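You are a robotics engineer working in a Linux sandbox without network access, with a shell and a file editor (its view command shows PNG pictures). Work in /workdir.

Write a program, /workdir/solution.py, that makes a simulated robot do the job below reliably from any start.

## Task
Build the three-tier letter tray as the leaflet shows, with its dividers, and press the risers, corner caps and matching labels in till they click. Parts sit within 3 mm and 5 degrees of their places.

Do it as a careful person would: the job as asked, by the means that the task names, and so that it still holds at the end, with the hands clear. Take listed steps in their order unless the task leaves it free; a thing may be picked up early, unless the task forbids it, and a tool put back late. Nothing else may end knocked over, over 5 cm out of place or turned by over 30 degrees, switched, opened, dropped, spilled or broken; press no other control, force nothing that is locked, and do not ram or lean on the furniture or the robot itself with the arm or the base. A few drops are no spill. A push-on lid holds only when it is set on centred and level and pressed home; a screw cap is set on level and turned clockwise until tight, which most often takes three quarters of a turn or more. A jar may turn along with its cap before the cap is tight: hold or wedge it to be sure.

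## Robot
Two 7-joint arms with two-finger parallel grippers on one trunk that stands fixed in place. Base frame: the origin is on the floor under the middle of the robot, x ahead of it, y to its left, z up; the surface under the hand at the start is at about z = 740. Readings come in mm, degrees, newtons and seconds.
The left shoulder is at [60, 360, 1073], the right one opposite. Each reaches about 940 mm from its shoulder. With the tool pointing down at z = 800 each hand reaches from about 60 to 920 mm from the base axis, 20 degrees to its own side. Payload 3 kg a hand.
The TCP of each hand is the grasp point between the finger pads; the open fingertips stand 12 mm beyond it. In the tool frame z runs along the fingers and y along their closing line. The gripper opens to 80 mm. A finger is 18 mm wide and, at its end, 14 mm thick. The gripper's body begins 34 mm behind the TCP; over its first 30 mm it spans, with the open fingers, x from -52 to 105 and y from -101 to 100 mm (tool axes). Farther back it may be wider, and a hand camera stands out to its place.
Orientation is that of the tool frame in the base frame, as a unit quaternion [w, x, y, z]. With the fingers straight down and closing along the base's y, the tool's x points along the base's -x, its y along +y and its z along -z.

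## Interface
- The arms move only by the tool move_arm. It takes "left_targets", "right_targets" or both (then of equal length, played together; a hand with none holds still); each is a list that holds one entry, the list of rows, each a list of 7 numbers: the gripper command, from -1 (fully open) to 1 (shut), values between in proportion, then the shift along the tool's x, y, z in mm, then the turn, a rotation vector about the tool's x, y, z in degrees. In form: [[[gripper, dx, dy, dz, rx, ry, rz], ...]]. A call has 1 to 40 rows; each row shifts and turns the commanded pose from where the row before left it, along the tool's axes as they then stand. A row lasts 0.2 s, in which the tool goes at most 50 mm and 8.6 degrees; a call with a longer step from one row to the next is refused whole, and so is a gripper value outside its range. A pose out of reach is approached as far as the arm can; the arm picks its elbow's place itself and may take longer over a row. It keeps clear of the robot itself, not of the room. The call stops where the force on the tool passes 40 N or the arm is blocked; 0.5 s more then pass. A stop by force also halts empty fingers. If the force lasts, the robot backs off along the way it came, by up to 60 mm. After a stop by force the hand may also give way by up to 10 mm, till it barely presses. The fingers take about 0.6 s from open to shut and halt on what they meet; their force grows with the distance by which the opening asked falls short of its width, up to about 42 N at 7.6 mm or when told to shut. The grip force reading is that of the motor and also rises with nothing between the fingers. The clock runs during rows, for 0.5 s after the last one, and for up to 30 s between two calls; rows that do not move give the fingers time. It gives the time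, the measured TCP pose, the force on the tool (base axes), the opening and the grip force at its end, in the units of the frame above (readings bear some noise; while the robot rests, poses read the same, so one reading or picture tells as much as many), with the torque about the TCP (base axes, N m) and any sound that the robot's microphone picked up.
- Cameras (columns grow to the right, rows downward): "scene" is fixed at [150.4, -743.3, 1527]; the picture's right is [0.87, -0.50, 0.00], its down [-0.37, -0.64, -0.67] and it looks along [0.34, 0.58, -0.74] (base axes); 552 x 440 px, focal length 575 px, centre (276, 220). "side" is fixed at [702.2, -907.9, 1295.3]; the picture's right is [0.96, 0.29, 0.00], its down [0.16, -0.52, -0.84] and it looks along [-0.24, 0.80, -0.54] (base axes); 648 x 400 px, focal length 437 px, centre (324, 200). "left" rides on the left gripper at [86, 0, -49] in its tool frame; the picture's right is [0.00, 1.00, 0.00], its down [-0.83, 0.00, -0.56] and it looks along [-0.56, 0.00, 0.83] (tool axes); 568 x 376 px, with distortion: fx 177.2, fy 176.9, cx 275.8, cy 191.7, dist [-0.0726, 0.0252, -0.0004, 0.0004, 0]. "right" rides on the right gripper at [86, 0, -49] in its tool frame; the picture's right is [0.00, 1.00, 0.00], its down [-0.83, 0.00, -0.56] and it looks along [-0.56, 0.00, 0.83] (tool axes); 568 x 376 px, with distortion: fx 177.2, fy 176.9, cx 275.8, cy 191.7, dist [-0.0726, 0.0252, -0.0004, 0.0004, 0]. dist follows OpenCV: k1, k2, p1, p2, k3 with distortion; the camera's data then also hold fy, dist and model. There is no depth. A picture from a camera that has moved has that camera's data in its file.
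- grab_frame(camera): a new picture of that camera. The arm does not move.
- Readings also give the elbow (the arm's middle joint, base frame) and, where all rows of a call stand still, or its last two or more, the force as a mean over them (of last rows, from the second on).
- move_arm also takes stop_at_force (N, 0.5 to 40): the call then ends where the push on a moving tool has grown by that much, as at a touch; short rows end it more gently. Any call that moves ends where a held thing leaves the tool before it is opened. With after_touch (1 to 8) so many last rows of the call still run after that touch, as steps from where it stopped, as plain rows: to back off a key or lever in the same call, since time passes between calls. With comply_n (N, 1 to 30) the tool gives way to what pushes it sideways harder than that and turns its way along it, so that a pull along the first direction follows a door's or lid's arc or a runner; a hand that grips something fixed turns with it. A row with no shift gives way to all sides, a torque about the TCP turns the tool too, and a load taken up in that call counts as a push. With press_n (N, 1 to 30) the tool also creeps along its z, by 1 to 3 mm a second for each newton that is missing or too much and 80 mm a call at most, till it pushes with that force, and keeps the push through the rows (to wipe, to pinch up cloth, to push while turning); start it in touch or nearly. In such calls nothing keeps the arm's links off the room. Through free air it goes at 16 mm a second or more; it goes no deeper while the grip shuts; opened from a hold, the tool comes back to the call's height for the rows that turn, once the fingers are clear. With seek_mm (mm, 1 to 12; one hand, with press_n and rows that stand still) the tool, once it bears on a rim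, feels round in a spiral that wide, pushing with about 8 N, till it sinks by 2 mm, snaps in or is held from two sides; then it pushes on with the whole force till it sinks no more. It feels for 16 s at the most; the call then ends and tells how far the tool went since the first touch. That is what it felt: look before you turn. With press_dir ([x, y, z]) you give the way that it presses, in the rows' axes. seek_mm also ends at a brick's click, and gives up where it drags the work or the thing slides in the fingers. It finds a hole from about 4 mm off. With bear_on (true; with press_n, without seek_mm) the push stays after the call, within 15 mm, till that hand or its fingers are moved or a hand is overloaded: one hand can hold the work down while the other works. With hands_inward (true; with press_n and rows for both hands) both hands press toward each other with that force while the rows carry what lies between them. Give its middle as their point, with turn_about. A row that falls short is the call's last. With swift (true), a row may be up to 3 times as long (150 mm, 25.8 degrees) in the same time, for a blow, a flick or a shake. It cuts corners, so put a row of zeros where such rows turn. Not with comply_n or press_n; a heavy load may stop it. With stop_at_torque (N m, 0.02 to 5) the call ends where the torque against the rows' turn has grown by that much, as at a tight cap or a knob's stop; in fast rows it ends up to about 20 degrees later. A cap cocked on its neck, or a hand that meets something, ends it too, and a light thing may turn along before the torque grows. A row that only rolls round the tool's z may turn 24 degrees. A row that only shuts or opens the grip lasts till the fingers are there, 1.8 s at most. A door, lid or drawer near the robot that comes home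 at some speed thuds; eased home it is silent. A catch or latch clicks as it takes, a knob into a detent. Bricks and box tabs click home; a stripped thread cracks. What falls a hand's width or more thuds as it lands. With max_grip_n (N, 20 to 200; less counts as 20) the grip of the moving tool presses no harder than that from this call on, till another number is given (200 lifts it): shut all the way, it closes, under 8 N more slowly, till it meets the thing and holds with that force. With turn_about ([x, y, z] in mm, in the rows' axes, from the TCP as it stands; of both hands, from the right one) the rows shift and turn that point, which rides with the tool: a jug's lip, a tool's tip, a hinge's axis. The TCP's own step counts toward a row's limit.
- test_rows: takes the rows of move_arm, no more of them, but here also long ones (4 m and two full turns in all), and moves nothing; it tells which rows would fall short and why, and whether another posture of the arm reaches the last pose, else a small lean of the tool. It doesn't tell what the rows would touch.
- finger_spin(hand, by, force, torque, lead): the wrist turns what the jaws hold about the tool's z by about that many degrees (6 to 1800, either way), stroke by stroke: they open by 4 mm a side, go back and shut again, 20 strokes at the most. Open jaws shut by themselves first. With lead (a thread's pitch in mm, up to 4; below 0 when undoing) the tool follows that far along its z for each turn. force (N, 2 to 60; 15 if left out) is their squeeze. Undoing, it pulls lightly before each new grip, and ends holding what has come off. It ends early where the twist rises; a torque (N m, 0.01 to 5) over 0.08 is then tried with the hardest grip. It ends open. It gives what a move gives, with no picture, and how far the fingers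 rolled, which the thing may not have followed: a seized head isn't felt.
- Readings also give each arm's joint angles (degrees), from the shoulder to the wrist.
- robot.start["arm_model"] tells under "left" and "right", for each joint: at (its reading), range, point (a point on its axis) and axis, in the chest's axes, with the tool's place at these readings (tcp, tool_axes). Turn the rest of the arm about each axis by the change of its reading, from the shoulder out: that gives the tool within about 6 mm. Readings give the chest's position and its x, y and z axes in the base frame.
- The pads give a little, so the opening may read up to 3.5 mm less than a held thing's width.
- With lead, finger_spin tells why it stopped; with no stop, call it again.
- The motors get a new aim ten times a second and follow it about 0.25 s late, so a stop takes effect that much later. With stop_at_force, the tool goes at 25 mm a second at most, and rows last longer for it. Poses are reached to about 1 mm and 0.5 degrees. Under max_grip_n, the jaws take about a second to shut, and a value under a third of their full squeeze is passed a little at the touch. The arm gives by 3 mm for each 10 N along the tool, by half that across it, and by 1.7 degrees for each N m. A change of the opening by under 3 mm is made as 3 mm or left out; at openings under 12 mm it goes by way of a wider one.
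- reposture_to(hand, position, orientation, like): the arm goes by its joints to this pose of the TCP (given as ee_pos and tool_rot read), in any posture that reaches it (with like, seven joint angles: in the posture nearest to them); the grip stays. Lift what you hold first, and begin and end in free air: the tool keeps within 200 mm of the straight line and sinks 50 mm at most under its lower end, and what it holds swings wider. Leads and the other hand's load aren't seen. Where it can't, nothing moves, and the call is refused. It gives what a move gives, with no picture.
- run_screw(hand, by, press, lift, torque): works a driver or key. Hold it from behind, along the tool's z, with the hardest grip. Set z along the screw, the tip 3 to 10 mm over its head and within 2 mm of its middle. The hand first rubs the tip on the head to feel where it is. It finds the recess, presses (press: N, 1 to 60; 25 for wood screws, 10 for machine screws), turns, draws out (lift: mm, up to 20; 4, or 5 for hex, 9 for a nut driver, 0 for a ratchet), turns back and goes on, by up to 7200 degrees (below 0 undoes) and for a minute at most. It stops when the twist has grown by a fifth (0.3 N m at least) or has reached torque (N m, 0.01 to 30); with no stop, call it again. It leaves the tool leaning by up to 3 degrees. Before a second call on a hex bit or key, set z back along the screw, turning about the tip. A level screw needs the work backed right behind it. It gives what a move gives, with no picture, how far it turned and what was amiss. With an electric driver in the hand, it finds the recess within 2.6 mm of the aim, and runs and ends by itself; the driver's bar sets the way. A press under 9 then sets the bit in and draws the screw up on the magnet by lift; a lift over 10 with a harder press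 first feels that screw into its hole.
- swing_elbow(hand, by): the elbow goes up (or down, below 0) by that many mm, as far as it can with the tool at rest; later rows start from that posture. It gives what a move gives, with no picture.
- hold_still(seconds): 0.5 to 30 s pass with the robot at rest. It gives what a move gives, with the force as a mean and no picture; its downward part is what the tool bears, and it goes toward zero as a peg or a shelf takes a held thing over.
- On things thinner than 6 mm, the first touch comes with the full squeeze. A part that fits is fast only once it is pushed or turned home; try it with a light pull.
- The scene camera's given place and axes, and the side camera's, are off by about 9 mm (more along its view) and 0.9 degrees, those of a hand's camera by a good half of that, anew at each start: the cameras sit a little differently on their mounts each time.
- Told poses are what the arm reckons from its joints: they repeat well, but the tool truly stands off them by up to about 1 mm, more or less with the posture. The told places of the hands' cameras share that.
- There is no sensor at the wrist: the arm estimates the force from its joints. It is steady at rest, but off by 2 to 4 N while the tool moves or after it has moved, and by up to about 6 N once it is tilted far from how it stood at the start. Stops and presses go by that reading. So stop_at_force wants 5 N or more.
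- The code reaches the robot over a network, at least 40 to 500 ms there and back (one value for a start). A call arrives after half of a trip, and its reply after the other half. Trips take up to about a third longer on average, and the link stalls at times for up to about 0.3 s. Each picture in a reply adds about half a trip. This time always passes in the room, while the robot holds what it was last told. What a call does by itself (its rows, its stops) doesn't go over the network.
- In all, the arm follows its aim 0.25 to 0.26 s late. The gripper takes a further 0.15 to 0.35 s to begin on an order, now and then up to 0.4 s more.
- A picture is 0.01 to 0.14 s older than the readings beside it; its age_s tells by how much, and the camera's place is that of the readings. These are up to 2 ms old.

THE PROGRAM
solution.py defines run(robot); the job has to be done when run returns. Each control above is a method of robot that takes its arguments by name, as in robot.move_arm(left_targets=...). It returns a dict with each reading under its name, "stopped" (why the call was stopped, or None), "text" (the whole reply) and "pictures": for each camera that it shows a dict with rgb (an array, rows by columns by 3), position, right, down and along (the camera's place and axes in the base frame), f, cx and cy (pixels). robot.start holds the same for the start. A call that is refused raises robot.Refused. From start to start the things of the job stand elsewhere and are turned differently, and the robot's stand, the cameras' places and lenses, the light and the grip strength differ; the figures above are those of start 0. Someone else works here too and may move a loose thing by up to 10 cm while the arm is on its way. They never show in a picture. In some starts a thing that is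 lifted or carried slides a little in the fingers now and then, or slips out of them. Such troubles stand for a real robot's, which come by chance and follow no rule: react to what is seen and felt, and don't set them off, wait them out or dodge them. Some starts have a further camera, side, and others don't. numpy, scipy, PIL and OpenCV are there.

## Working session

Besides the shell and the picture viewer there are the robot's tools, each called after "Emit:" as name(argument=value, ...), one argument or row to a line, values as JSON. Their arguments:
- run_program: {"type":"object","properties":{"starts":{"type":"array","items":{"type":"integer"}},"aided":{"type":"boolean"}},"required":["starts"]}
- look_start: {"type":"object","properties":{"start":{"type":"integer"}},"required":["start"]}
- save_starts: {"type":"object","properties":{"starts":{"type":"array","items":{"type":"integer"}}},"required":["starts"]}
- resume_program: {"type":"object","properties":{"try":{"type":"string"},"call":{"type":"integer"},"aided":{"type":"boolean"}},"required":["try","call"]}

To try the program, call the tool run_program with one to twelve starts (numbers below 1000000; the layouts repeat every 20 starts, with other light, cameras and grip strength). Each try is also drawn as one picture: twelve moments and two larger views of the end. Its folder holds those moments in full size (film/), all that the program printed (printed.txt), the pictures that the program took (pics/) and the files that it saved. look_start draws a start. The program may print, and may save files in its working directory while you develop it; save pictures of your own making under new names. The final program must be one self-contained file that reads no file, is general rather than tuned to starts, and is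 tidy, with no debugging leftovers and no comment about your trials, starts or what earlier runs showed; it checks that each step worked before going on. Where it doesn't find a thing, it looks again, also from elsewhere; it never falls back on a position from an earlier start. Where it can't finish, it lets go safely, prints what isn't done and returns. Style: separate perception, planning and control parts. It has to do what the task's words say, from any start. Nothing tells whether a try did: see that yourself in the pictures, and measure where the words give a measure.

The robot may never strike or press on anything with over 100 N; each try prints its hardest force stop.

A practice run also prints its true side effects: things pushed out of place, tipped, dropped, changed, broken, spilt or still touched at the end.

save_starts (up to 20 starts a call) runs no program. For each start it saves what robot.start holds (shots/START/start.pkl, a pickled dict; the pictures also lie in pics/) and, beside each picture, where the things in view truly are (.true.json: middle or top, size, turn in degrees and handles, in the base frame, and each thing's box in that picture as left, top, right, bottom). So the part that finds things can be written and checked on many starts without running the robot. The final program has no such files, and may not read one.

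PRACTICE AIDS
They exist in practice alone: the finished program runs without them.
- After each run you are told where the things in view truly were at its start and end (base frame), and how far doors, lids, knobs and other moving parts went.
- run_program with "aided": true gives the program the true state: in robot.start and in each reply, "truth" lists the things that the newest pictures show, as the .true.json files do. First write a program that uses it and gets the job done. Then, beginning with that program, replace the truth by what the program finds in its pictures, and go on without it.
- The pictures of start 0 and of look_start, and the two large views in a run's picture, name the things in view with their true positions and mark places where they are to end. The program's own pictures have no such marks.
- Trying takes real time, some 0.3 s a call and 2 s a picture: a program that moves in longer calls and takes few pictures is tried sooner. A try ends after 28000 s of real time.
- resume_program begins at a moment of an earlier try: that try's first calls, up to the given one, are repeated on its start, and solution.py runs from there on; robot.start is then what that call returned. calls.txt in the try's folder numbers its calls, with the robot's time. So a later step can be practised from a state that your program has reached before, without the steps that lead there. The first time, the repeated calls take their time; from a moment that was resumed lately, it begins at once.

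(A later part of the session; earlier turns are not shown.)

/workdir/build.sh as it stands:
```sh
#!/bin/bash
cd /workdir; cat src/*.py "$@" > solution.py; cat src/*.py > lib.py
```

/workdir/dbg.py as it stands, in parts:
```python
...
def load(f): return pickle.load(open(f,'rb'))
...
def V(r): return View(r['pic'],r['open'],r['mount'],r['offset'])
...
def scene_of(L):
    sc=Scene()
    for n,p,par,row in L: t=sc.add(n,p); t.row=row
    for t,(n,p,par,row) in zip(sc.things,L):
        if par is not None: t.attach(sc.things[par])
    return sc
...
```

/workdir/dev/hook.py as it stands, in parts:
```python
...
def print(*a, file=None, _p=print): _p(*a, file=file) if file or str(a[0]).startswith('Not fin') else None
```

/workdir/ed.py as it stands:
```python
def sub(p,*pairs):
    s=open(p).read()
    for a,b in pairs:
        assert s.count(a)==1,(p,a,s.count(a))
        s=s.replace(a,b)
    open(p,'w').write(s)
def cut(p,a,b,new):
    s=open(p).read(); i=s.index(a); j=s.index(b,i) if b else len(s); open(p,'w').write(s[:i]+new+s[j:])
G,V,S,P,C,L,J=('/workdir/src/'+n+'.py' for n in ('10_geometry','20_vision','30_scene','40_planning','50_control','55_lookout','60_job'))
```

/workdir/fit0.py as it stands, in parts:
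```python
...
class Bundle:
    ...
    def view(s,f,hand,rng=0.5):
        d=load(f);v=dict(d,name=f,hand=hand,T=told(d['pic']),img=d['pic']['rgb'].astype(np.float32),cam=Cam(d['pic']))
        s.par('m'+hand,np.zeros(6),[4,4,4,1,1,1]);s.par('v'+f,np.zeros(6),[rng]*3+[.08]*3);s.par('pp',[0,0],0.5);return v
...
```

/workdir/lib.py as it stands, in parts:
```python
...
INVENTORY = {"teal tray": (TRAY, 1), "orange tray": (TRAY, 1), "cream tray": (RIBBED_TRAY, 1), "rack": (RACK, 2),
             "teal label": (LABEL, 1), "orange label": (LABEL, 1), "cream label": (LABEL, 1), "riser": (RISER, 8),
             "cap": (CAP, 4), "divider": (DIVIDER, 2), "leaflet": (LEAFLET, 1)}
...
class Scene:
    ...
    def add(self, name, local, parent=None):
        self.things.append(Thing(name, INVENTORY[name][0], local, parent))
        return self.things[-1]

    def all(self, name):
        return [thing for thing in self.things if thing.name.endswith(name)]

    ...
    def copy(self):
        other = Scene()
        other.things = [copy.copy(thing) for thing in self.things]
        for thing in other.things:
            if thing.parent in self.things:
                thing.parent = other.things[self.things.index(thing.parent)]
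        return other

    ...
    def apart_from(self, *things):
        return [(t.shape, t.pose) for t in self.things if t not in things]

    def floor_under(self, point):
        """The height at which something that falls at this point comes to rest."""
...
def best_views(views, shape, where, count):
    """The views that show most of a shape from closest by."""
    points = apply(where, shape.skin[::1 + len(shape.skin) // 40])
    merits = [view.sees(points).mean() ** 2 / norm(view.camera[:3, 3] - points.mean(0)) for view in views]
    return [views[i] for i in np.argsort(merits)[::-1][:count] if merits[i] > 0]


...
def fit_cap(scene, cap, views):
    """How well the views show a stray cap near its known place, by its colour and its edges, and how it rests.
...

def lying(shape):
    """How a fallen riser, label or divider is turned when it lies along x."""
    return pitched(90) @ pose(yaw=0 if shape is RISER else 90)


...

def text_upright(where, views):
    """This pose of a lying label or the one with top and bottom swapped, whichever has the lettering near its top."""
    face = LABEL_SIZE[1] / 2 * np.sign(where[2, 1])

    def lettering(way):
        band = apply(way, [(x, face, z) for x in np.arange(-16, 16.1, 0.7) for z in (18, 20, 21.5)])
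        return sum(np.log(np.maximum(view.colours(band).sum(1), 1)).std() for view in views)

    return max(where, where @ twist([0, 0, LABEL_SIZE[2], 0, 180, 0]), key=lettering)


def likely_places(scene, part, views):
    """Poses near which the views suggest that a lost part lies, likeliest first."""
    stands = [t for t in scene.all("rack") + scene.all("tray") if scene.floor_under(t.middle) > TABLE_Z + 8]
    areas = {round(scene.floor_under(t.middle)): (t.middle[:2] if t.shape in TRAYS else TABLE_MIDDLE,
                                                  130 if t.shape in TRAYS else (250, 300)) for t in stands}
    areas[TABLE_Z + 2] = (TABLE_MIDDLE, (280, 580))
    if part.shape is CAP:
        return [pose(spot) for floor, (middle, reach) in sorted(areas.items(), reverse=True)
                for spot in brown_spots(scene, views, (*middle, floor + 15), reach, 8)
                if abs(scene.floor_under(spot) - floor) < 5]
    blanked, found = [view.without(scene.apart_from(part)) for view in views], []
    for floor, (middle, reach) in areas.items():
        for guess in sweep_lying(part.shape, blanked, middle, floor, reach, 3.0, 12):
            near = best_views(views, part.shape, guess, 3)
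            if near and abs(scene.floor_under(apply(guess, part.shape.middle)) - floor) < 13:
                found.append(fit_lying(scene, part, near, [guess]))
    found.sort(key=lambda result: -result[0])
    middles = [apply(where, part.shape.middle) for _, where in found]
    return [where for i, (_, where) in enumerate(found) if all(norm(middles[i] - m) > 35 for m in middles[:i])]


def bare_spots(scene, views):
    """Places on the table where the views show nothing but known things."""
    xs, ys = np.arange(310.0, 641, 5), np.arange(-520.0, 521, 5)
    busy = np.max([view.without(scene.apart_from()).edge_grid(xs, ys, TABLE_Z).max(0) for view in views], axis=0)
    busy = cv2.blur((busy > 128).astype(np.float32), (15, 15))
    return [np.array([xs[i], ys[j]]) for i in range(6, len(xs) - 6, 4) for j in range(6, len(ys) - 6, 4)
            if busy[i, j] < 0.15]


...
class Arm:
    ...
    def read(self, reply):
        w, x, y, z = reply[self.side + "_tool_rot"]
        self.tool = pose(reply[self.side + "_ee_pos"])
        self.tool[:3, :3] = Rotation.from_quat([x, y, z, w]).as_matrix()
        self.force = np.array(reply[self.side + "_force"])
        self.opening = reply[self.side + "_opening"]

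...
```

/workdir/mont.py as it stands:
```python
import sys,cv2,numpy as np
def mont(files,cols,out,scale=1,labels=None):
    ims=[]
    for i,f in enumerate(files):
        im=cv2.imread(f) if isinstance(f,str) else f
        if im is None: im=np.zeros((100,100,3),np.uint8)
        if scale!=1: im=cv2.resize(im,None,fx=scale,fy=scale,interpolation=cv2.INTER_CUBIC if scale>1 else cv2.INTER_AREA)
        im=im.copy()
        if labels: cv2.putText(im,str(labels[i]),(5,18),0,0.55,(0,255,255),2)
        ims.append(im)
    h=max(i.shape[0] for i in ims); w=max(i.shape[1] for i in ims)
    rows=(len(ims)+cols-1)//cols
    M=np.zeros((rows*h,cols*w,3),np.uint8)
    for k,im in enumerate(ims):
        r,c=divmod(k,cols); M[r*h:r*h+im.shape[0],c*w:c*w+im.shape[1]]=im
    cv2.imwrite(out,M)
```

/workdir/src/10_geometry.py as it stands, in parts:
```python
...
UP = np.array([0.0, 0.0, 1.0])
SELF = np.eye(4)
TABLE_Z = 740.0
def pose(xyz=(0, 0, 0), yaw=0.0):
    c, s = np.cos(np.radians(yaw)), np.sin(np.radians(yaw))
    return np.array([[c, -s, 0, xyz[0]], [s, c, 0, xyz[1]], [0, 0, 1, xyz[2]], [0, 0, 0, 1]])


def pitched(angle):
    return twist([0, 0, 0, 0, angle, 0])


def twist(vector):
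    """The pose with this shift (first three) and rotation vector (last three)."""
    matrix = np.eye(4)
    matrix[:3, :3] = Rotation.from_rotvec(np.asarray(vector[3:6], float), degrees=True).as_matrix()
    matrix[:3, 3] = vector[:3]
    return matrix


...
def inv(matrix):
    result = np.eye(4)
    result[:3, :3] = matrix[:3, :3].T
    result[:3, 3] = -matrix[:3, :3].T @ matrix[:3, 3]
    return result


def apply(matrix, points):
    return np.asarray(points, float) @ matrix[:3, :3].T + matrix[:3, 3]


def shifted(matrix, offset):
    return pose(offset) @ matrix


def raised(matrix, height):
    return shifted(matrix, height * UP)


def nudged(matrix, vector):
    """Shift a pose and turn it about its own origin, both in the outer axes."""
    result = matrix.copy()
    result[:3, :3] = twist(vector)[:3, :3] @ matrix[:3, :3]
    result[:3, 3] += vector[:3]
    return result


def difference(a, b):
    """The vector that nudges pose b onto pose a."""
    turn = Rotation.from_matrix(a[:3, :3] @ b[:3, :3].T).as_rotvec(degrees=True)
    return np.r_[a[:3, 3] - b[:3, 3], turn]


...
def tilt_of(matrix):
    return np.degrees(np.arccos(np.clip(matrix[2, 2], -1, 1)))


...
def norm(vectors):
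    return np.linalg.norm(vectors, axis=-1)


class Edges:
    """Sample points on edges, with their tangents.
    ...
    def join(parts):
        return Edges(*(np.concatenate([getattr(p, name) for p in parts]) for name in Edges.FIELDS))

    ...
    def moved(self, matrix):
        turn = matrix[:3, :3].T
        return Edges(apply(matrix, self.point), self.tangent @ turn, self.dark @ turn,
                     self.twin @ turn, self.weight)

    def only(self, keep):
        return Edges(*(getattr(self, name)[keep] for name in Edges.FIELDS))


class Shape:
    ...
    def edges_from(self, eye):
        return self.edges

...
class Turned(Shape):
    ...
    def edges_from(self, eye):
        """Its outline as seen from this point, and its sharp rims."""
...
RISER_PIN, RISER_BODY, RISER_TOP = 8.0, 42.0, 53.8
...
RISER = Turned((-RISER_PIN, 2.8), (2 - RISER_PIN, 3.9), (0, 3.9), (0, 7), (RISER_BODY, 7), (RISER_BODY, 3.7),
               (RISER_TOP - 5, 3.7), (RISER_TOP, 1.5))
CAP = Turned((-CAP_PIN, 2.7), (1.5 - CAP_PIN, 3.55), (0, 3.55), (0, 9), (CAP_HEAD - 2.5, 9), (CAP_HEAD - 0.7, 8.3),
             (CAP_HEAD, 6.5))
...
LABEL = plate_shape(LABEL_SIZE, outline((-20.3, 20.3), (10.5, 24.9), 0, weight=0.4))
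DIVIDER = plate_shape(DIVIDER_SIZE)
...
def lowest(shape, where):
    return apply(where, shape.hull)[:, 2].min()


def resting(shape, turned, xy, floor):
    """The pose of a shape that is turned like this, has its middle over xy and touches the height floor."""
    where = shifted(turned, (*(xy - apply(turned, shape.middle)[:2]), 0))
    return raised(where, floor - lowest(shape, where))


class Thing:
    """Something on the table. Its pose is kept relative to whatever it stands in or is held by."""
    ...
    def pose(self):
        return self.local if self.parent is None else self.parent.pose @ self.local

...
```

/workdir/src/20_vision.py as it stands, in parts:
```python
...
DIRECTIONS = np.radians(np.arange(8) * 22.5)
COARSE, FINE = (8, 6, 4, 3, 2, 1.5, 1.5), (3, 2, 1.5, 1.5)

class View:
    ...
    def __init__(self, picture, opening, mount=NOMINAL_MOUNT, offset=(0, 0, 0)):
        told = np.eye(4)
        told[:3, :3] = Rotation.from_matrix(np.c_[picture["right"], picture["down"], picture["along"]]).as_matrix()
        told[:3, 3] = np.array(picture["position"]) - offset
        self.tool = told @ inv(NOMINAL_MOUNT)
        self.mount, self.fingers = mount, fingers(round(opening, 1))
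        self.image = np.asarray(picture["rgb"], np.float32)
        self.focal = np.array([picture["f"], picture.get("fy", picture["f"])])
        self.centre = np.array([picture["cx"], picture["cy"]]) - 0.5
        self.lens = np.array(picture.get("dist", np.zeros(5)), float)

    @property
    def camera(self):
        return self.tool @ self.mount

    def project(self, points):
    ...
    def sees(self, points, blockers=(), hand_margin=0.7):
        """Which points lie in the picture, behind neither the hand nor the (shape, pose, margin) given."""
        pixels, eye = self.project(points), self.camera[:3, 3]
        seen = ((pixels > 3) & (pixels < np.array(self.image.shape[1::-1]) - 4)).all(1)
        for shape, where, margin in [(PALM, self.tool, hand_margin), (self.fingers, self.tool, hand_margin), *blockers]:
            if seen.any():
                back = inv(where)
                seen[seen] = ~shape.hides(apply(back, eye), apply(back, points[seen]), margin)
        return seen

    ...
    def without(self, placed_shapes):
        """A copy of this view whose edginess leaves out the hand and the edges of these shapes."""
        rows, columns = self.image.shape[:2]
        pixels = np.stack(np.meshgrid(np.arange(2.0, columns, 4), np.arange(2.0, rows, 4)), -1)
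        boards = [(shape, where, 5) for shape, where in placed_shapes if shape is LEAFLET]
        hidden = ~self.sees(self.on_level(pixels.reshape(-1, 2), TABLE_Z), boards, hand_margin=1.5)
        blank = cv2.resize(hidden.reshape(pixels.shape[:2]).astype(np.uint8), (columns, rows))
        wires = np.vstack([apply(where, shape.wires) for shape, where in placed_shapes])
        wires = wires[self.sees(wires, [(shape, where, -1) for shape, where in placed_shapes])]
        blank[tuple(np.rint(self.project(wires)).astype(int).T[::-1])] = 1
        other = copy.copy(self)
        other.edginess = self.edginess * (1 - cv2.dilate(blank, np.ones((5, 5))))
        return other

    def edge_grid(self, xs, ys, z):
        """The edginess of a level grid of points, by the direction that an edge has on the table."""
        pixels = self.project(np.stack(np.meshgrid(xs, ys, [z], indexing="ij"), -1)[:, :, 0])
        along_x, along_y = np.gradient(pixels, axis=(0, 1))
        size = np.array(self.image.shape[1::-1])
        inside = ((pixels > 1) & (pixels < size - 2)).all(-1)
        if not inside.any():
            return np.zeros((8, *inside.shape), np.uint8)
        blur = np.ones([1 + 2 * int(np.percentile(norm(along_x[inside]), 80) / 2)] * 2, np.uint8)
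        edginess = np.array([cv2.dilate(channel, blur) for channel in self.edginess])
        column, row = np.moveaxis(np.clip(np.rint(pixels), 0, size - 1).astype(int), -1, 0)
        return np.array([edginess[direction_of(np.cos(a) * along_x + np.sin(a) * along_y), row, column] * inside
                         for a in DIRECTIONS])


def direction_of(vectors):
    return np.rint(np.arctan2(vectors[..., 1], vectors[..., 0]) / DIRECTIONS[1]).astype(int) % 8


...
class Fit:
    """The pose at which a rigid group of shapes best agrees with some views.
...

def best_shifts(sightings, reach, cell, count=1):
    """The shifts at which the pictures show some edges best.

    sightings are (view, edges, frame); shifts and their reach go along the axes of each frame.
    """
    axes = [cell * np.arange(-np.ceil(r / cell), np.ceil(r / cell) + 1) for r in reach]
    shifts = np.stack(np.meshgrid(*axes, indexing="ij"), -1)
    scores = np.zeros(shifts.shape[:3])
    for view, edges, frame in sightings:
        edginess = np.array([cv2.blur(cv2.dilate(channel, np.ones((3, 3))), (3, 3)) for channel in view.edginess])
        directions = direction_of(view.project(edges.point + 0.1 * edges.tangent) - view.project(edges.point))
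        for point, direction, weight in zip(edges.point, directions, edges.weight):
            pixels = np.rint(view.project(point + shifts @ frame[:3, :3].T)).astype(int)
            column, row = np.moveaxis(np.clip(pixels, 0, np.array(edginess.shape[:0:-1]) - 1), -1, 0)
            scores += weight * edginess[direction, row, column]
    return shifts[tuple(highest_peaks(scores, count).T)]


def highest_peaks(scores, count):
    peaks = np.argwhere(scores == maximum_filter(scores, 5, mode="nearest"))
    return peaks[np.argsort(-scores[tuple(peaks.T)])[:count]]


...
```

```bash
cd /workdir && cat > t44.py <<'E'
from dbg import *
import glob
# confirm views of stray caps
for f in sorted(glob.glob('runs/023_*/v*.pkl')):
    r=load(f)
    if 'confirm' not in r['by']: continue
    sc=scene_of(r['scene']); v=V(r); c=min(sc.things,key=lambda t:norm(t.middle-v.tool[:3,3]+25*UP))
    if c.shape is CAP and c.parent is None:
        m,w=fit_cap(sc,c,[v]); print(f[9:-4],round(tilt_of(c.pose)),round(m,2),difference(w,c.pose).round(1)[[0,1,5]].tolist(),end=' | ')
E
python t44.py; sed -n 1,3p runs/023_start7/calls.txt | cut -c1-300; tail -12 runs/019_start13/log.txt | cut -c1-200; tail -5 runs/019_start7/log.txt | cut -c1-200; ls runs/019_start7 | grep -v pkl
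```

```text
start0/v0669 0 0.89 [0.2, -1.3, 0.0] | start0/v0693 0 1.03 [0.4, -1.5, -0.0] | start0/v0739 0 0.98 [-0.1, -0.5, 0.0] | start0/v0763 0 0.93 [-0.2, -0.9, -0.0] | start0/v0787 0 0.92 [0.1, -0.9, -0.0] | start0/v0811 0 0.95 [0.0, -0.7, -0.0] | start0/v0835 0 0.93 [-0.4, -0.5, 0.0] | start0/v0859 0 0.95 [-0.4, -0.9, -0.0] | start0/v0883 0 0.9 [-0.2, -0.9, 0.0] | start0/v0907 0 0.9 [-0.2, -0.8, 0.0] | start0/v0931 0 0.92 [-0.1, -0.9, 0.0] | start0/v0955 0 0.91 [-0.0, -1.2, -0.0] | start10/v0526 0 1.07 [-0.0, 0.2, -0.0] | start10/v0560 0 0.98 [0.4, 0.3, -0.0] | start10/v0652 0 0.99 [-0.4, -0.8, 0.0] | start10/v0702 0 0.93 [0.1, -0.9, 0.0] | start10/v0726 0 0.97 [-0.0, -0.7, 0.0] | start10/v0750 0 0.93 [-0.5, -1.1, 0.0] | start10/v0774 0 0.98 [0.2, -0.6, 0.0] | start10/v0806 0 0.97 [0.5, -0.8, -0.0] | start10/v0867 0 0.92 [0.2, -1.1, 0.0] | start10/v0891 0 0.96 [-0.2, -0.8, 0.0] | start10/v0915 0 1.0 [-0.0, -0.8, 0.0] | start12/v0695 0 1.02 [0.1, 0.3, -0.0] | start12/v0778 180 0.96 [0.3, 0.2, 0.0] | start14/v0049 0 0.13 [0.2, -0.0, -0.0] | start14/v0073 50 0.89 [-0.4, 1.1, -2.7] | start14/v0381 50 0.9 [-0.4, 0.8, -16.1] | start14/v1093 50 0.9 [-0.7, 2.4, -4.4] | start14/v1126 50 0.88 [3.4, 2.5, 7.5] | start14/v1260 0 0.9 [0.3, -0.9, 0.0] | start14/v1297 0 0.94 [0.1, -0.9, 0.0] | start14/v1334 0 0.89 [0.1, -0.8, 0.0] | start14/v1358 0 0.97 [-0.3, -1.1, -0.0] | start14/v1400 0 0.87 [0.4, -1.1, 0.0] | start14/v1424 0 0.93 [-0.2, -1.0, -0.0] | start14/v1448 0 0.92 [-0.0, -0.4, 0.0] | start14/v1485 0 0.9 [-0.2, -1.3, -0.0] | start14/v1509 0 0.93 [-0.2, -0.7, -0.0] | start7/v1134 90 1.03 [-0.2, -0.2, 1.1] | start7/v1160 90 0.97 [-0.3, 0.4, -2.1] | start7/v1194 90 0.24 [0.3, 0.0, 2.1] | start7/v1219 90 0.98 [-0.1, -0.6, 0.8] | start7/v1253 90 0.97 [0.4, -0.5, -0.3] | start7/v1287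 90 0.97 [0.2, -0.1, 0.3] | start7/v1321 90 0.99 [-0.1, -0.6, 0.3] | start7/v1355 90 0.95 [-0.3, -0.5, -0.5] | start7/v1389 90 1.0 [0.1, -0.4, -0.4] | start7/v1423 90 1.0 [0.1, -0.0, 0.5] | start8/v0077 0 1.01 [-1.4, -0.2, -0.0] | start8/v0106 180 0.85 [-0.7, 0.3, -0.0] | start8/v1510 0 0.94 [-0.1, -0.8, 0.0] | start8/v1534 0 1.0 [-0.4, 1.1, 0.0] | start8/v1558 0 0.97 [-0.2, 0.5, -0.0] | start8/v1583 180 0.96 [-0.1, -0.5, -0.0] | start8/v1632 0 0.92 [-0.2, -0.9, -0.0] | start8/v1656 0 0.98 [-0.2, 1.1, 0.0] | start8/v1683 0 0.94 [0.1, -0.7, -0.0] | start8/v1707 0 0.94 [-0.1, -1.4, -0.0] | start8/v1731 0 0.9 [0.0, -1.1, -0.0] | start8/v1755 0 0.88 [-0.2, -1.1, -0.0] | start8/v1779 0 0.91 [0.2, -0.5, -0.0] | start8/v1803 0 0.95 [-0.3, -0.8, 0.0] | start8/v1827 0 0.91 [0.1, -0.8, 0.0] | start8/v1851 0 0.94 [-0.1, -1.2, 0.0] | start8/v1875 0 1.01 [0.2, -0.5, -0.0] | start8/v1912 0 0.89 [0.4, -1.3, 0.0] | 1 3.9 s move_arm
2 5.6 s reposture_to
3 8.1 s move_arm
[150]   refit rack [0.38 0.01 0.51 0.01 0.13 0.03] 0.92 821
[159] TOOK riser [ 475.63 -134.17  754.  ] right [150.   0.  -0.] open 13.1 cpu 34
[161]   held riser [-0.34  0.01 -0.05  0.08 -0.36  0.  ] 0.79 109
[161]   refit teal tray [ 0.96 -0.59 -0.09 -0.03  0.16 -0.09] 0.87 339
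[169]   touch [-0.25  0.08  8.75] -> [-0.43  0.01  0.55] F [ 0.3 -1.9  1. ] [161.   1.  -0.] True
[170]   # ['heard: snap']
[171]   press (20,) True [-0.73 -0.55 -0.45] F [ 1.1 -2.4  8. ]
[175]   refit teal tray [-0.25 -0.44 -0.32  0.09  0.17  0.53] 0.86 493
[179]   refit orange tray [ 0.06  0.18 -0.51 -0.07 -0.07  0.09] 0.89 322
[187] TOOK orange tray [441.1  451.56 740.  ] left [14.  0. -0.] open 2.9 cpu 37
[188]   # ['stopped in row 4 (left hand): the held thing left the tool; the commanded pose is now the measured one']
[188] TROUBLE orange tray the left arm was stopped: stopped in row 4 (left hand): the held thing left the tool; the commanded pose is now the measured one
[600]   touch [-0.41  1.1   9.02] -> [-0.65  1.06  4.81] F [2.4 0.7 2. ] [179. -13.  -0.] True
[602]   press (12,) False [-1.54  0.78  4.81] F [2.9 0.8 5.4]
[605]   press (20,) False [-0.94  0.75  4.71] F [3.4 0.7 8.2]
[607] TROUBLE cap the cap does not find its seat
[608]   # ['heard: thud', 'stopped in row 15 (left hand): the held thing left the tool; the commanded pose is now the measured one']
calls.txt
film
film.png
joints.txt
log.txt
pics
printed.txt
solution.py
```

```bash
cd /workdir && ls runs/019_start7/film runs/019_start13/film | tr '\n' ' '; python - <<'E'
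import cv2,glob,numpy as np
ims=[]
for d,ks in (('019_start7',(-2,-1)),('019_start13',(3,4))):
    fs=sorted(glob.glob(f'runs/{d}/film/*'))
    for k in ks:
        im=cv2.imread(fs[k]); ims.append(cv2.resize(im,(640,480)))
cv2.imwrite('v/a.png',np.vstack([np.hstack(ims[:2]),np.hstack(ims[2:])]))
E
grep -A6 "^\[188\] TROUBLE" runs/019_start13/log.txt | cut -c1-200; grep -A6 "left the tool" runs/019_start7/log.txt | cut -c1-200
```

```text
runs/019_start13/film: 00_0s.png 01_19s.png 02_43s.png 03_60s.png 04_95s.png 05_114s.png 06_157s.png 07_194s.png 08_235s.png 09_284s.png 10_358s.png 11_423s.png  runs/019_start7/film: 00_0s.png 01_38s.png 02_80s.png 03_118s.png 04_181s.png 05_226s.png 06_312s.png 07_389s.png 08_542s.png 09_758s.png 10_842s.png 11_981s.png [188] TROUBLE orange tray the left arm was stopped: stopped in row 4 (left hand): the held thing left the tool; the commanded pose is now the measured one
[608]   # ['heard: thud', 'stopped in row 15 (left hand): the held thing left the tool; the commanded pose is now the measured one']
```

View /workdir/v/a.png

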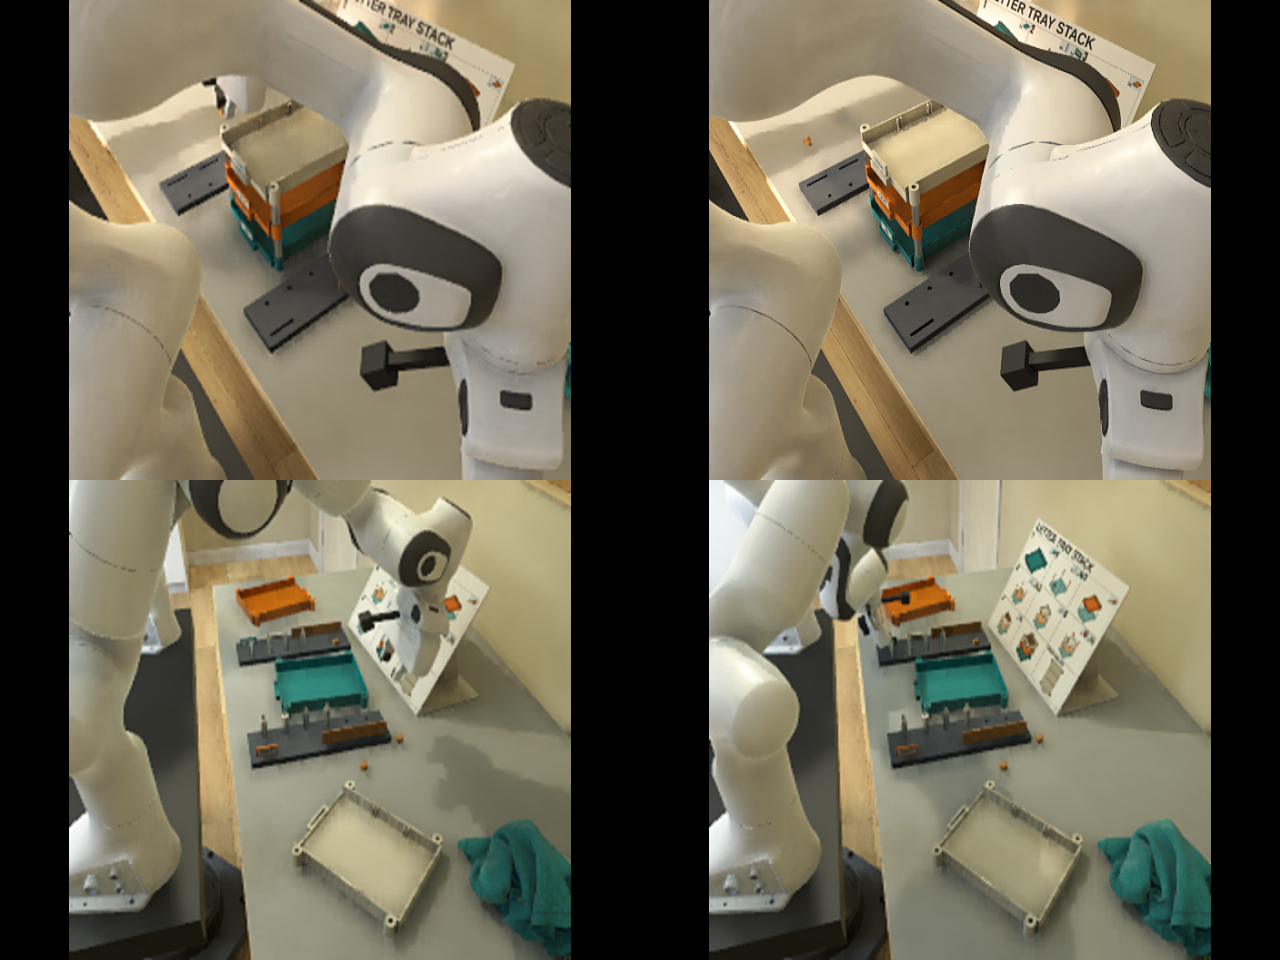

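```bash
cd /workdir && cat > t45.py <<'E'
from dbg import *
import glob,re
# index the views of run 023 by search episode
eps=[]
for d in sorted(glob.glob('runs/023_*')):
    drops=[(int(m[1]),m[2],np.array(m[3].split(),float)) for m in re.finditer(r'\[(\d+)\] TROUBLE DROP (.*?) \[(.*?)\]',open(d+'/log.txt').read())]
    fs=sorted(glob.glob(d+'/v*.pkl'))
    for c,name,at in drops:
        over=[];tour=[];close=[]
        for f in fs:
            n=int(f[-8:-4])
            if n<c: continue
            r=load(f)
            if 'look_for' not in r['by'] and 'widening_views' not in r['by'] and 'inspect' not in r['by']: break
            (over if 'overlook' in r['by'] else tour if 'tour' in r['by'] else close).append(f)
            if len(over)>3: over.pop(); break
        eps.append(dict(run=d,call=c,name=name,at=at,over=over,tour=tour,close=close))
pickle.dump(eps,open('eps.pkl','wb'))
print(len(eps)); r=load(eps[0]['over'][0]); print(str(r['truth'])[:700])
for e in eps: print(e['run'][9:],e['call'],e['name'],len(e['over']),len(e['tour']),len(e['close']),end=' | ')
E
python t45.py
```

```text
32
[{'name': 'teal letter tray', 'centre': [540.0, -30.0, 756.0], 'size': [194.0, 232.0, 32.0], 'yaw': -90.0, 'tilt': 0, 'foot_top_z': [740.0, 772.0]}, {'name': 'orange letter tray', 'centre': [617.0, 400.0, 755.0], 'size': [194.0, 232.0, 30.0], 'yaw': 33.0, 'tilt': 0, 'foot_top_z': [740.0, 770.0]}, {'name': 'cream letter tray', 'centre': [451.0, -414.0, 755.0], 'size': [194.0, 232.0, 30.0], 'yaw': -173.0, 'tilt': 0, 'foot_top_z': [740.0, 770.0]}, {'name': 'tray divider', 'centre': [578.0, 177.0, 765.0], 'size': [155.0, 3.0, 38.0], 'yaw': 0.0, 'tilt': 0, 'foot_top_z': [746.0, 784.0]}, {'name': 'tray divider', 'centre': [578.0, -237.0, 765.0], 'size': [155.0, 3.0, 38.0], 'yaw': 0.0,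 'tilt': 0, '
start0 95 riser 3 0 2 | start0 187 riser 3 0 2 | start0 374 riser 3 0 2 | start0 470 riser 3 0 2 | start0 571 cream label 3 10 10 | start0 967 cap 3 0 2 | start10 158 riser 3 0 4 | start10 447 cream label 3 0 4 | start12 58 teal label 3 20 14 | start12 493 orange label 3 0 4 | start12 751 cap 3 0 2 | start12 854 divider 3 0 2 | start14 137 riser 3 20 12 | start14 418 orange label 3 20 18 | start14 1058 cream label 3 0 4 | start16 64 teal label 3 0 4 | start16 129 riser 3 0 2 | start16 469 orange label 3 0 2 | start4 60 teal label 3 20 16 | start4 526 orange label 3 0 2 | start4 559 riser 3 0 2 | start4 709 cream label 3 0 2 | start7 74 riser 3 20 16 | start7 333 riser 3 0 2 | start7 454 orange label 3 20 20 | start7 788 riser 3 0 2 | start7 990 cream label 3 0 2 | start7 1108 cap 3 0 2 | start7 1473 divider 3 0 2 | start8 177 riser 3 0 4 | start8 597 riser 3 20 18 | start8 1270 cream label 3 20 18 | 
```

```bash
cd /workdir && cat > t46.py <<'E'
from dbg import *
eps=load('eps.pkl'); names=set()
for e in eps:
    found={}
    kind=e['name'].split()[-1]
    for f in e['over']+e['tour']+e['close']:
        r=load(f); sc=scene_of(r['scene'])
        for t in r['truth'] or []:
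            names.add(t['name'])
            if kind in t['name'] and all(norm(x.middle-t['centre'])>12 for x in sc.all(kind)):
                found[t['name'],tuple(np.round(np.array(t['centre'])/8))]=t
    e['truth']=list(found.values())
    print(e['run'][9:],e['call'],e['name'],e['at'].astype(int).tolist(),[(t['name'][:9],[int(x) for x in t['centre']],t['tilt'],[int(x) for x in t['foot_top_z']]) for t in found.values()][:2])
pickle.dump(eps,open('eps.pkl','wb')); print(names)
E
python t46.py
```

```text
start0 95 riser [449, 59, 839] [('aluminium', [448, 58, 796], 0, [765, 826])]
start0 187 riser [644, 57, 838] [('aluminium', [580, 78, 747], 90, [739, 755])]
start0 374 riser [438, 65, 911] [('aluminium', [432, 71, 747], 90, [740, 755])]
start0 470 riser [546, -80, 910] [('aluminium', [532, -61, 825], 90, [815, 835])]
start0 571 cream label [441, 74, 958] []
start0 967 cap [629, 71, 973] [('corner ca', [590, 68, 749], 90, [739, 759])]
start10 158 riser [607, 118, 838] [('aluminium', [566, 119, 747], 90, [739, 755])]
start10 447 cream label [400, 227, 914] []
start12 58 teal label [331, 193, 862] [('teal labe', [331, 207, 768], 0, [754, 782])]
start12 493 orange label [344, -12, 889] [('teal labe', [331, 207, 768], 0, [754, 782]), ('orange la', [256, -139, 754], 0, [740, 768])]
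start12 751 cap [526, -133, 896] []
start12 854 divider [500, 149, 984] [('tray divi', [489, 127, 741], 90, [740, 743])]
start14 137 riser [374, 75, 838] [('aluminium', [385, 98, 758], 59, [735, 782])]
start14 418 orange label [336, -93, 889] [('orange la', [169, -547, 2], 90, [0, 5])]
start14 1058 cream label [345, -9, 960] [('orange la', [169, -547, 2], 90, [0, 5])]
start16 64 teal label [324, 202, 863] [('teal labe', [320, 226, 757], 90, [754, 759])]
start16 129 riser [393, -74, 839] [('aluminium', [392, -74, 796], 0, [765, 826])]
start16 469 orange label [348, -89, 889] [('teal labe', [320, 226, 757], 90, [754, 759]), ('orange la', [351, -70, 754], 0, [740, 768])]
start4 60 teal label [366, 117, 863] [('teal labe', [363, 128, 754], 0, [740, 768])]
start4 526 orange label [345, -51, 885] [('teal labe', [363, 128, 754], 0, [740, 768]), ('orange la', [257, 22, 742], 90, [740, 745])]
start4 559 riser [332, 203, 911] [('aluminium', [277, 200, 755], 116, [734, 776])]
start4 709 cream label [396, 195, 962] [('teal labe', [363, 128, 754], 0, [740, 768]), ('orange la', [257, 22, 742], 90, [740, 745])]
start7 74 riser [402, 57, 838] [('aluminium', [409, 64, 770], 0, [740, 801])]
start7 333 riser [584, -130, 839] [('aluminium', [409, 64, 770], 0, [740, 801]), ('aluminium', [590, -156, 747], 90, [737, 757])]
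start7 454 orange label [361, -85, 889] [('orange la', [360, -111, 754], 0, [740, 768])]
start7 788 riser [394, 53, 910] [('aluminium', [418, 7, 825], 90, [816, 834]), ('aluminium', [409, 64, 770], 0, [740, 801])]
start7 990 cream label [373, -31, 956] [('orange la', [360, -111, 754], 0, [740, 768])]
start7 1108 cap [523, -183, 896] []
start7 1473 divider [520, -218, 984] [('tray divi', [528, 177, 765], 0, [746, 784]), ('tray divi', [544, -240, 756], 90, [754, 757])]
start8 177 riser [335, 108, 839] [('aluminium', [359, 79, 753], 90, [745, 761])]
start8 597 riser [378, -41, 839] [('aluminium', [386, -44, 770], 0, [740, 801])]
start8 1270 cream label [389, 242, 957] []
{'tray divider', 'orange letter tray', 'corner cap', 'teal letter tray', 'orange label tab', 'teal label tab', 'aluminium riser', 'cream letter tray'}
```

```bash
cd /workdir && cat > e2.py <<'E'
from ed import *
sub(V,("""COARSE, FINE =""","""# Ways in which an edge may run in space; the level ones come first.
WAYS = np.array([(pose(yaw=yaw) @ pitched(rise))[:3, 0] for rise, step in ((0, 22.5), (30, 30), (60, 60), (90, 360))
                 for yaw in np.arange(0, 360 if rise else 180, step)])
COARSE, FINE ="""),
("""        self.lens = np.array(picture.get("dist", np.zeros(5)), float)
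""","""        self.lens = np.array(picture.get("dist", np.zeros(5)), float)
        self.blank = np.zeros(self.image.shape[:2], bool)
"""),
("""        seen = ((pixels > 3) & (pixels < np.array(self.image.shape[1::-1]) - 4)).all(1)
""","""        seen = ((pixels > 3) & (pixels < np.array(self.image.shape[1::-1]) - 4)).all(1)
        seen[seen] = ~self.blank[tuple(np.rint(pixels[seen]).astype(int).T[::-1])]
"""),
('''"""A copy of this view whose edginess leaves out the hand and the edges of these shapes."""''','''"""A copy of this view that is blind to the hand and to the edges of these shapes."""'''),
("""        other.edginess = self.edginess * (1 - cv2.dilate(blank, np.ones((5, 5))))
""","""        other.blank = cv2.dilate(blank, np.ones((5, 5))) > 0
        other.edginess = self.edginess * ~other.blank
"""))
cut(V,"    def edge_grid(","def direction_of(",'''    def edge_grid(self, xs, ys, z, ways=WAYS[:8]):
        """The edginess of a level grid of points, for each of the ways in which an edge might run through them."""
        points = np.stack(np.meshgrid(xs, ys, [z], indexing="ij"), -1)[:, :, 0]
        pixels, sight = self.project(points), points - self.camera[:3, 3]
        along_x, along_y = np.gradient(pixels, axis=(0, 1))
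        along_z = (sight[..., :1] * along_x + sight[..., 1:2] * along_y) / np.maximum(-sight[..., 2:], 1)
        size = np.array(self.image.shape[1::-1])
        inside = ((pixels > 1) & (pixels < size - 2)).all(-1)
        grid = np.zeros((len(ways), *inside.shape), np.uint8)
        if inside.any():
            blur = np.ones([1 + 2 * int(np.percentile(norm(along_x[inside]), 80) / 2)] * 2, np.uint8)
            edginess = np.array([cv2.dilate(channel, blur) for channel in self.edginess])
            slopes = np.stack([along_x[inside], along_y[inside], along_z[inside]]).astype(np.float32)
            column, row = np.rint(pixels[inside]).astype(int).T
            grid[:, inside] = edginess[direction_of(np.tensordot(ways.astype(np.float32), slopes, 1)), row, column]
        return grid


''')
sub(V,("def best_shifts(",'''def tumble(shape, turns, views, middle, reach, heights, cell, count):
    """The poses at which the views best show a shape that is turned in one of these ways.

    Its middle is within reach of the given one, and its lowest point is between the two heights.
    """
    steps = np.ceil(np.r_[np.broadcast_to(reach, 2), np.ptp(heights) / 2] / cell).astype(int)
    poses = [resting(shape, turn, middle[:2], np.mean(heights)) for turn in turns]
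    templates = []
    for where in poses:
        edges = Edges.join([shape.edges_from(apply(inv(where), view.camera[:3, 3])) for view in views[:2]])
        length = np.cumsum(norm(edges.tangent) * edges.weight)
        templates.append(edges.only(np.searchsorted(length, (np.arange(64) + 0.5) / 64 * length[-1])).moved(where))
    cells = np.rint(np.array([edges.point for edges in templates]) / cell).astype(int)
    low, high = cells.min((0, 1)), cells.max((0, 1))
    xs, ys, zs = (cell * np.arange(low[k] - steps[k], high[k] + steps[k] + 1) for k in range(3))
    volume = np.array([np.sort([view.edge_grid(xs, ys, z, WAYS) for view in views], axis=0)[-3:].sum(0, np.uint16)
                       for z in zs]).transpose(1, 2, 3, 0).copy()
    windows = np.lib.stride_tricks.sliding_window_view(volume, 2 * steps + 1, axis=(1, 2, 3))
    best, which = np.zeros((2, *windows.shape[4:]), int)
    for index, (edges, (i, j, k)) in enumerate(zip(templates, np.moveaxis(cells - low, 2, 1))):
        score = windows[np.abs(edges.tangent @ WAYS.T).argmax(1), i, j, k].sum(0, np.uint16)
        which[score > best] = index
        best = np.maximum(best, score)
    return [shifted(poses[which[tuple(peak)]], (peak - steps) * cell) for peak in highest_peaks(best, count)]


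def best_shifts('''))
cut(S,"def lying(shape):","def text_upright(",'''def fallen_turns(shape, cell):
    """How a fallen riser, label or divider may be turned: on a face, or on an edge and against something."""
    def angles(first, last, lever):
        return np.linspace(first, last, 1 + int(np.ceil(np.radians(last - first) * lever / (1.6 * cell))))

    if shape is RISER:
        tilts, lever = [pitched(angle) for angle in angles(0, 180, 25)], 25
    else:
        lever, flat = shape.high[0], twist([0, 0, 0, 90, 0, 0])
        tilts = [twist([0, 0, 0, angle, 0, 0]) for angle in angles(0, 90, shape.middle[2])]
        tilts += [pitched(angle) @ flat for angle in angles(0, 90 if shape is LABEL else 30, lever)[1:]]
    return [pose(yaw=yaw) @ tilt for tilt in tilts for yaw in angles(0, 360, lever)[1:]]


def fit_freely(scene, part, views, guess, reaches=(4, 3, 2, 2, 1.5, 1.5)):
    """How well the views show a fallen part near a guess, and its pose. It is taken to rest squarely if it nearly does."""
    def fitted(where, spread, reaches):
        frame = pose(apply(where, part.shape.middle))
        fit = Fit([(part.shape, inv(frame) @ where)], frame, views, spread, reaches, others)
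        return fit.merit, fit.pose @ inv(frame) @ where

    others = scene.apart_from(part)
    merit, where = fitted(guess, (4, 4, 3, 6, 6, 6), reaches)
    middle = apply(where, part.shape.middle)
    axis = where[:3, np.abs(where[2, :3]).argmax()]
    if part.shape is RISER and abs(where[2, 2]) < 0.7:
        axis = UP - where[2, 2] * where[:3, 2]
    lean_of_axis = np.degrees(np.cross(axis * np.sign(axis[2]) / norm(axis), UP))
    square = resting(part.shape, nudged(where, [0, 0, 0, *lean_of_axis]), middle[:2], scene.floor_under(middle))
    if norm(lean_of_axis) < 12:
        return max((merit * 0.9, where), fitted(square, (3, 3, 0.05, 0.1, 0.1, 5), FINE), key=lambda result: result[0])
    return merit * 0.9, raised(where, max(TABLE_Z - lowest(part.shape, where), 0))


def fit_fallen(scene, part, views):
    """How well close views show a stray riser, label or divider near its known place, and its pose."""
    blanked, cell = [view.without(scene.apart_from(part)) for view in views], 3.0 if part.shape is DIVIDER else 2.0
    floor = scene.floor_under(part.middle)
    heights = (TABLE_Z, TABLE_Z + 14) if floor < TABLE_Z + 20 else (floor, floor + 4)
    guesses = tumble(part.shape, fallen_turns(part.shape, cell), blanked, part.middle, 30, heights, cell, 6)
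    merit, where = max((fit_freely(scene, part, blanked, guess) for guess in guesses), key=lambda result: result[0])
    if part.shape is RISER:
        swapped = where @ twist([0, 0, RISER_BODY, 0, 180, 0])
        merit, where = max((merit, where), fit_freely(scene, part, blanked, swapped), key=lambda result: result[0])
        x, y, _ = -where[2, :3]
        return merit, where @ pose(yaw=np.degrees(np.arctan2(y, x)))
    return merit, text_upright(where, views) if part.shape is LABEL else where


''')
cut(S,"    blanked, found = [view.without(scene.apart_from(part)) for view in views], []","def bare_spots(",'''    blanked, found = [view.without(scene.apart_from(part)) for view in views], []
    for floor, (middle, reach) in areas.items():
        for guess in tumble(part.shape, fallen_turns(part.shape, 4.0), blanked, middle, reach, (floor, floor), 4.0, 12):
            near = best_views(blanked, part.shape, guess, 3)
            if near and abs(scene.floor_under(apply(guess, part.shape.middle)) - floor) < 15:
                found.append(fit_freely(scene, part, near, guess, FINE))
    found.sort(key=lambda result: -result[0])
    middles = [apply(where, part.shape.middle) for _, where in found]
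    return [where for i, (_, where) in enumerate(found) if all(norm(middles[i] - m) > 35 for m in middles[:i])]


''')
E
python e2.py && ./build.sh && cat > t47.py <<'E'
from dbg import *
import time,sys,lib
eps=load('eps.pkl')
def one(e):
    if e['name']=='cap': return ''
    rs=[load(f) for f in e['over']]; sc=scene_of(rs[-1]['scene']); views=[V(r) for r in rs]
    part=Thing(e['name'],INVENTORY[e['name']][0],SELF)
    T=[t for t in e['truth'] if e['name'].split()[0] in t['name']]
    M={}; old=lib.fit_freely
    def ff(*a): r=old(*a); M[id(r[1])]=r[0]; return r
    lib.fit_freely=ff
    t0=time.time(); P=likely_places(sc,part,views); lib.fit_freely=old
    mids=[apply(p,part.shape.middle) for p in P]
    rank=[next((i for i,m in enumerate(mids) if norm(m-t['centre'])<20),None) for t in T]
    return f"{e['run'][14:]}:{e['call']} {e['name']} rank {rank} {[round(M[id(p)],2) for p in P[:3]]} {mids[0].round().astype(int).tolist()} {time.time()-t0:.0f}s"
if __name__=='__main__':
    from multiprocessing import Pool
    cv2.setNumThreads(1)
    for s in Pool(2).imap(one,[e for e in eps if len(sys.argv)<2 or str(e['call']) in sys.argv]):
        if s: print(s,flush=True)
E
export OMP_NUM_THREADS=1 OPENBLAS_NUM_THREADS=1; timeout 560 python t47.py
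```

```text
0:95 riser rank [None] [np.float64(0.41), np.float64(0.41), np.float64(0.31)] [442, 62, 771] 13s
0:187 riser rank [0] [np.float64(0.53), np.float64(0.49), np.float64(0.48)] [581, 78, 747] 13s
0:374 riser rank [0] [np.float64(0.41), np.float64(0.25), np.float64(0.21)] [434, 74, 762] 15s
0:470 riser rank [0] [np.float64(0.49), np.float64(0.37), np.float64(0.36)] [533, -61, 823] 12s
0:571 cream label rank [] [np.float64(0.73), np.float64(0.64), np.float64(0.64)] [373, -243, 752] 8s
10:158 riser rank [0] [np.float64(0.57), np.float64(0.42), np.float64(0.25)] [565, 117, 747] 11s
10:447 cream label rank [] [np.float64(0.65), np.float64(0.56), np.float64(0.46)] [321, 227, 744] 6s
12:58 teal label rank [0] [np.float64(0.8), np.float64(0.55), np.float64(0.5)] [330, 207, 768] 5s
12:493 orange label rank [2] [np.float64(0.78), np.float64(0.62), np.float64(0.57)] [321, -193, 755] 9s
12:854 divider rank [0] [np.float64(0.8), np.float64(0.7), np.float64(0.56)] [489, 126, 742] 14s
14:137 riser rank [None] [np.float64(0.48), np.float64(0.46), np.float64(0.34)] [355, 121, 758] 12s
14:418 orange label rank [None] [np.float64(0.82), np.float64(0.8), np.float64(0.51)] [322, -241, 755] 7s
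14:1058 cream label rank [] [np.float64(0.77), np.float64(0.46), np.float64(0.46)] [399, 181, 754] 6s
16:64 teal label rank [3] [np.float64(0.4), np.float64(0.39), np.float64(0.35)] [251, -162, 764] 7s
16:129 riser rank [2] [np.float64(0.37), np.float64(0.35), np.float64(0.3)] [316, 234, 754] 10s
16:469 orange label rank [0] [np.float64(0.7), np.float64(0.61), np.float64(0.6)] [351, -70, 754] 6s
4:60 teal label rank [1] [np.float64(0.66), np.float64(0.62), np.float64(0.39)] [327, 262, 755] 6s
4:526 orange label rank [1] [np.float64(0.67), np.float64(0.59), np.float64(0.48)] [322, -135, 756] 7s
4:559 riser rank [1] [np.float64(0.45), np.float64(0.36), np.float64(0.28)] [258, 29, 757] 14s
4:709 cream label rank [] [np.float64(0.84), np.float64(0.62), np.float64(0.61)] [384, 197, 768] 6s
7:74 riser rank [2] [np.float64(0.45), np.float64(0.41), np.float64(0.32)] [325, -239, 763] 10s
7:333 riser rank [0, 1] [np.float64(0.63), np.float64(0.62), np.float64(0.55)] [408, 65, 771] 10s
7:454 orange label rank [0] [np.float64(0.81), np.float64(0.64), np.float64(0.58)] [359, -110, 754] 6s
7:788 riser rank [0, 1] [np.float64(0.65), np.float64(0.32), np.float64(0.24)] [417, 7, 823] 11s
7:990 cream label rank [] [np.float64(0.8), np.float64(0.79), np.float64(0.63)] [321, 182, 755] 7s
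7:1473 divider rank [None, 0] [np.float64(0.96), np.float64(0.55), np.float64(0.48)] [544, -238, 755] 13s
8:177 riser rank [0] [np.float64(0.36), np.float64(0.34), np.float64(0.31)] [357, 81, 766] 10s
8:597 riser rank [0] [np.float64(0.83), np.float64(0.31), np.float64(0.31)] [384, -44, 771] 9s
8:1270 cream label rank [] [np.float64(0.85), np.float64(0.65), np.float64(0.64)] [386, 239, 768] 6s
```

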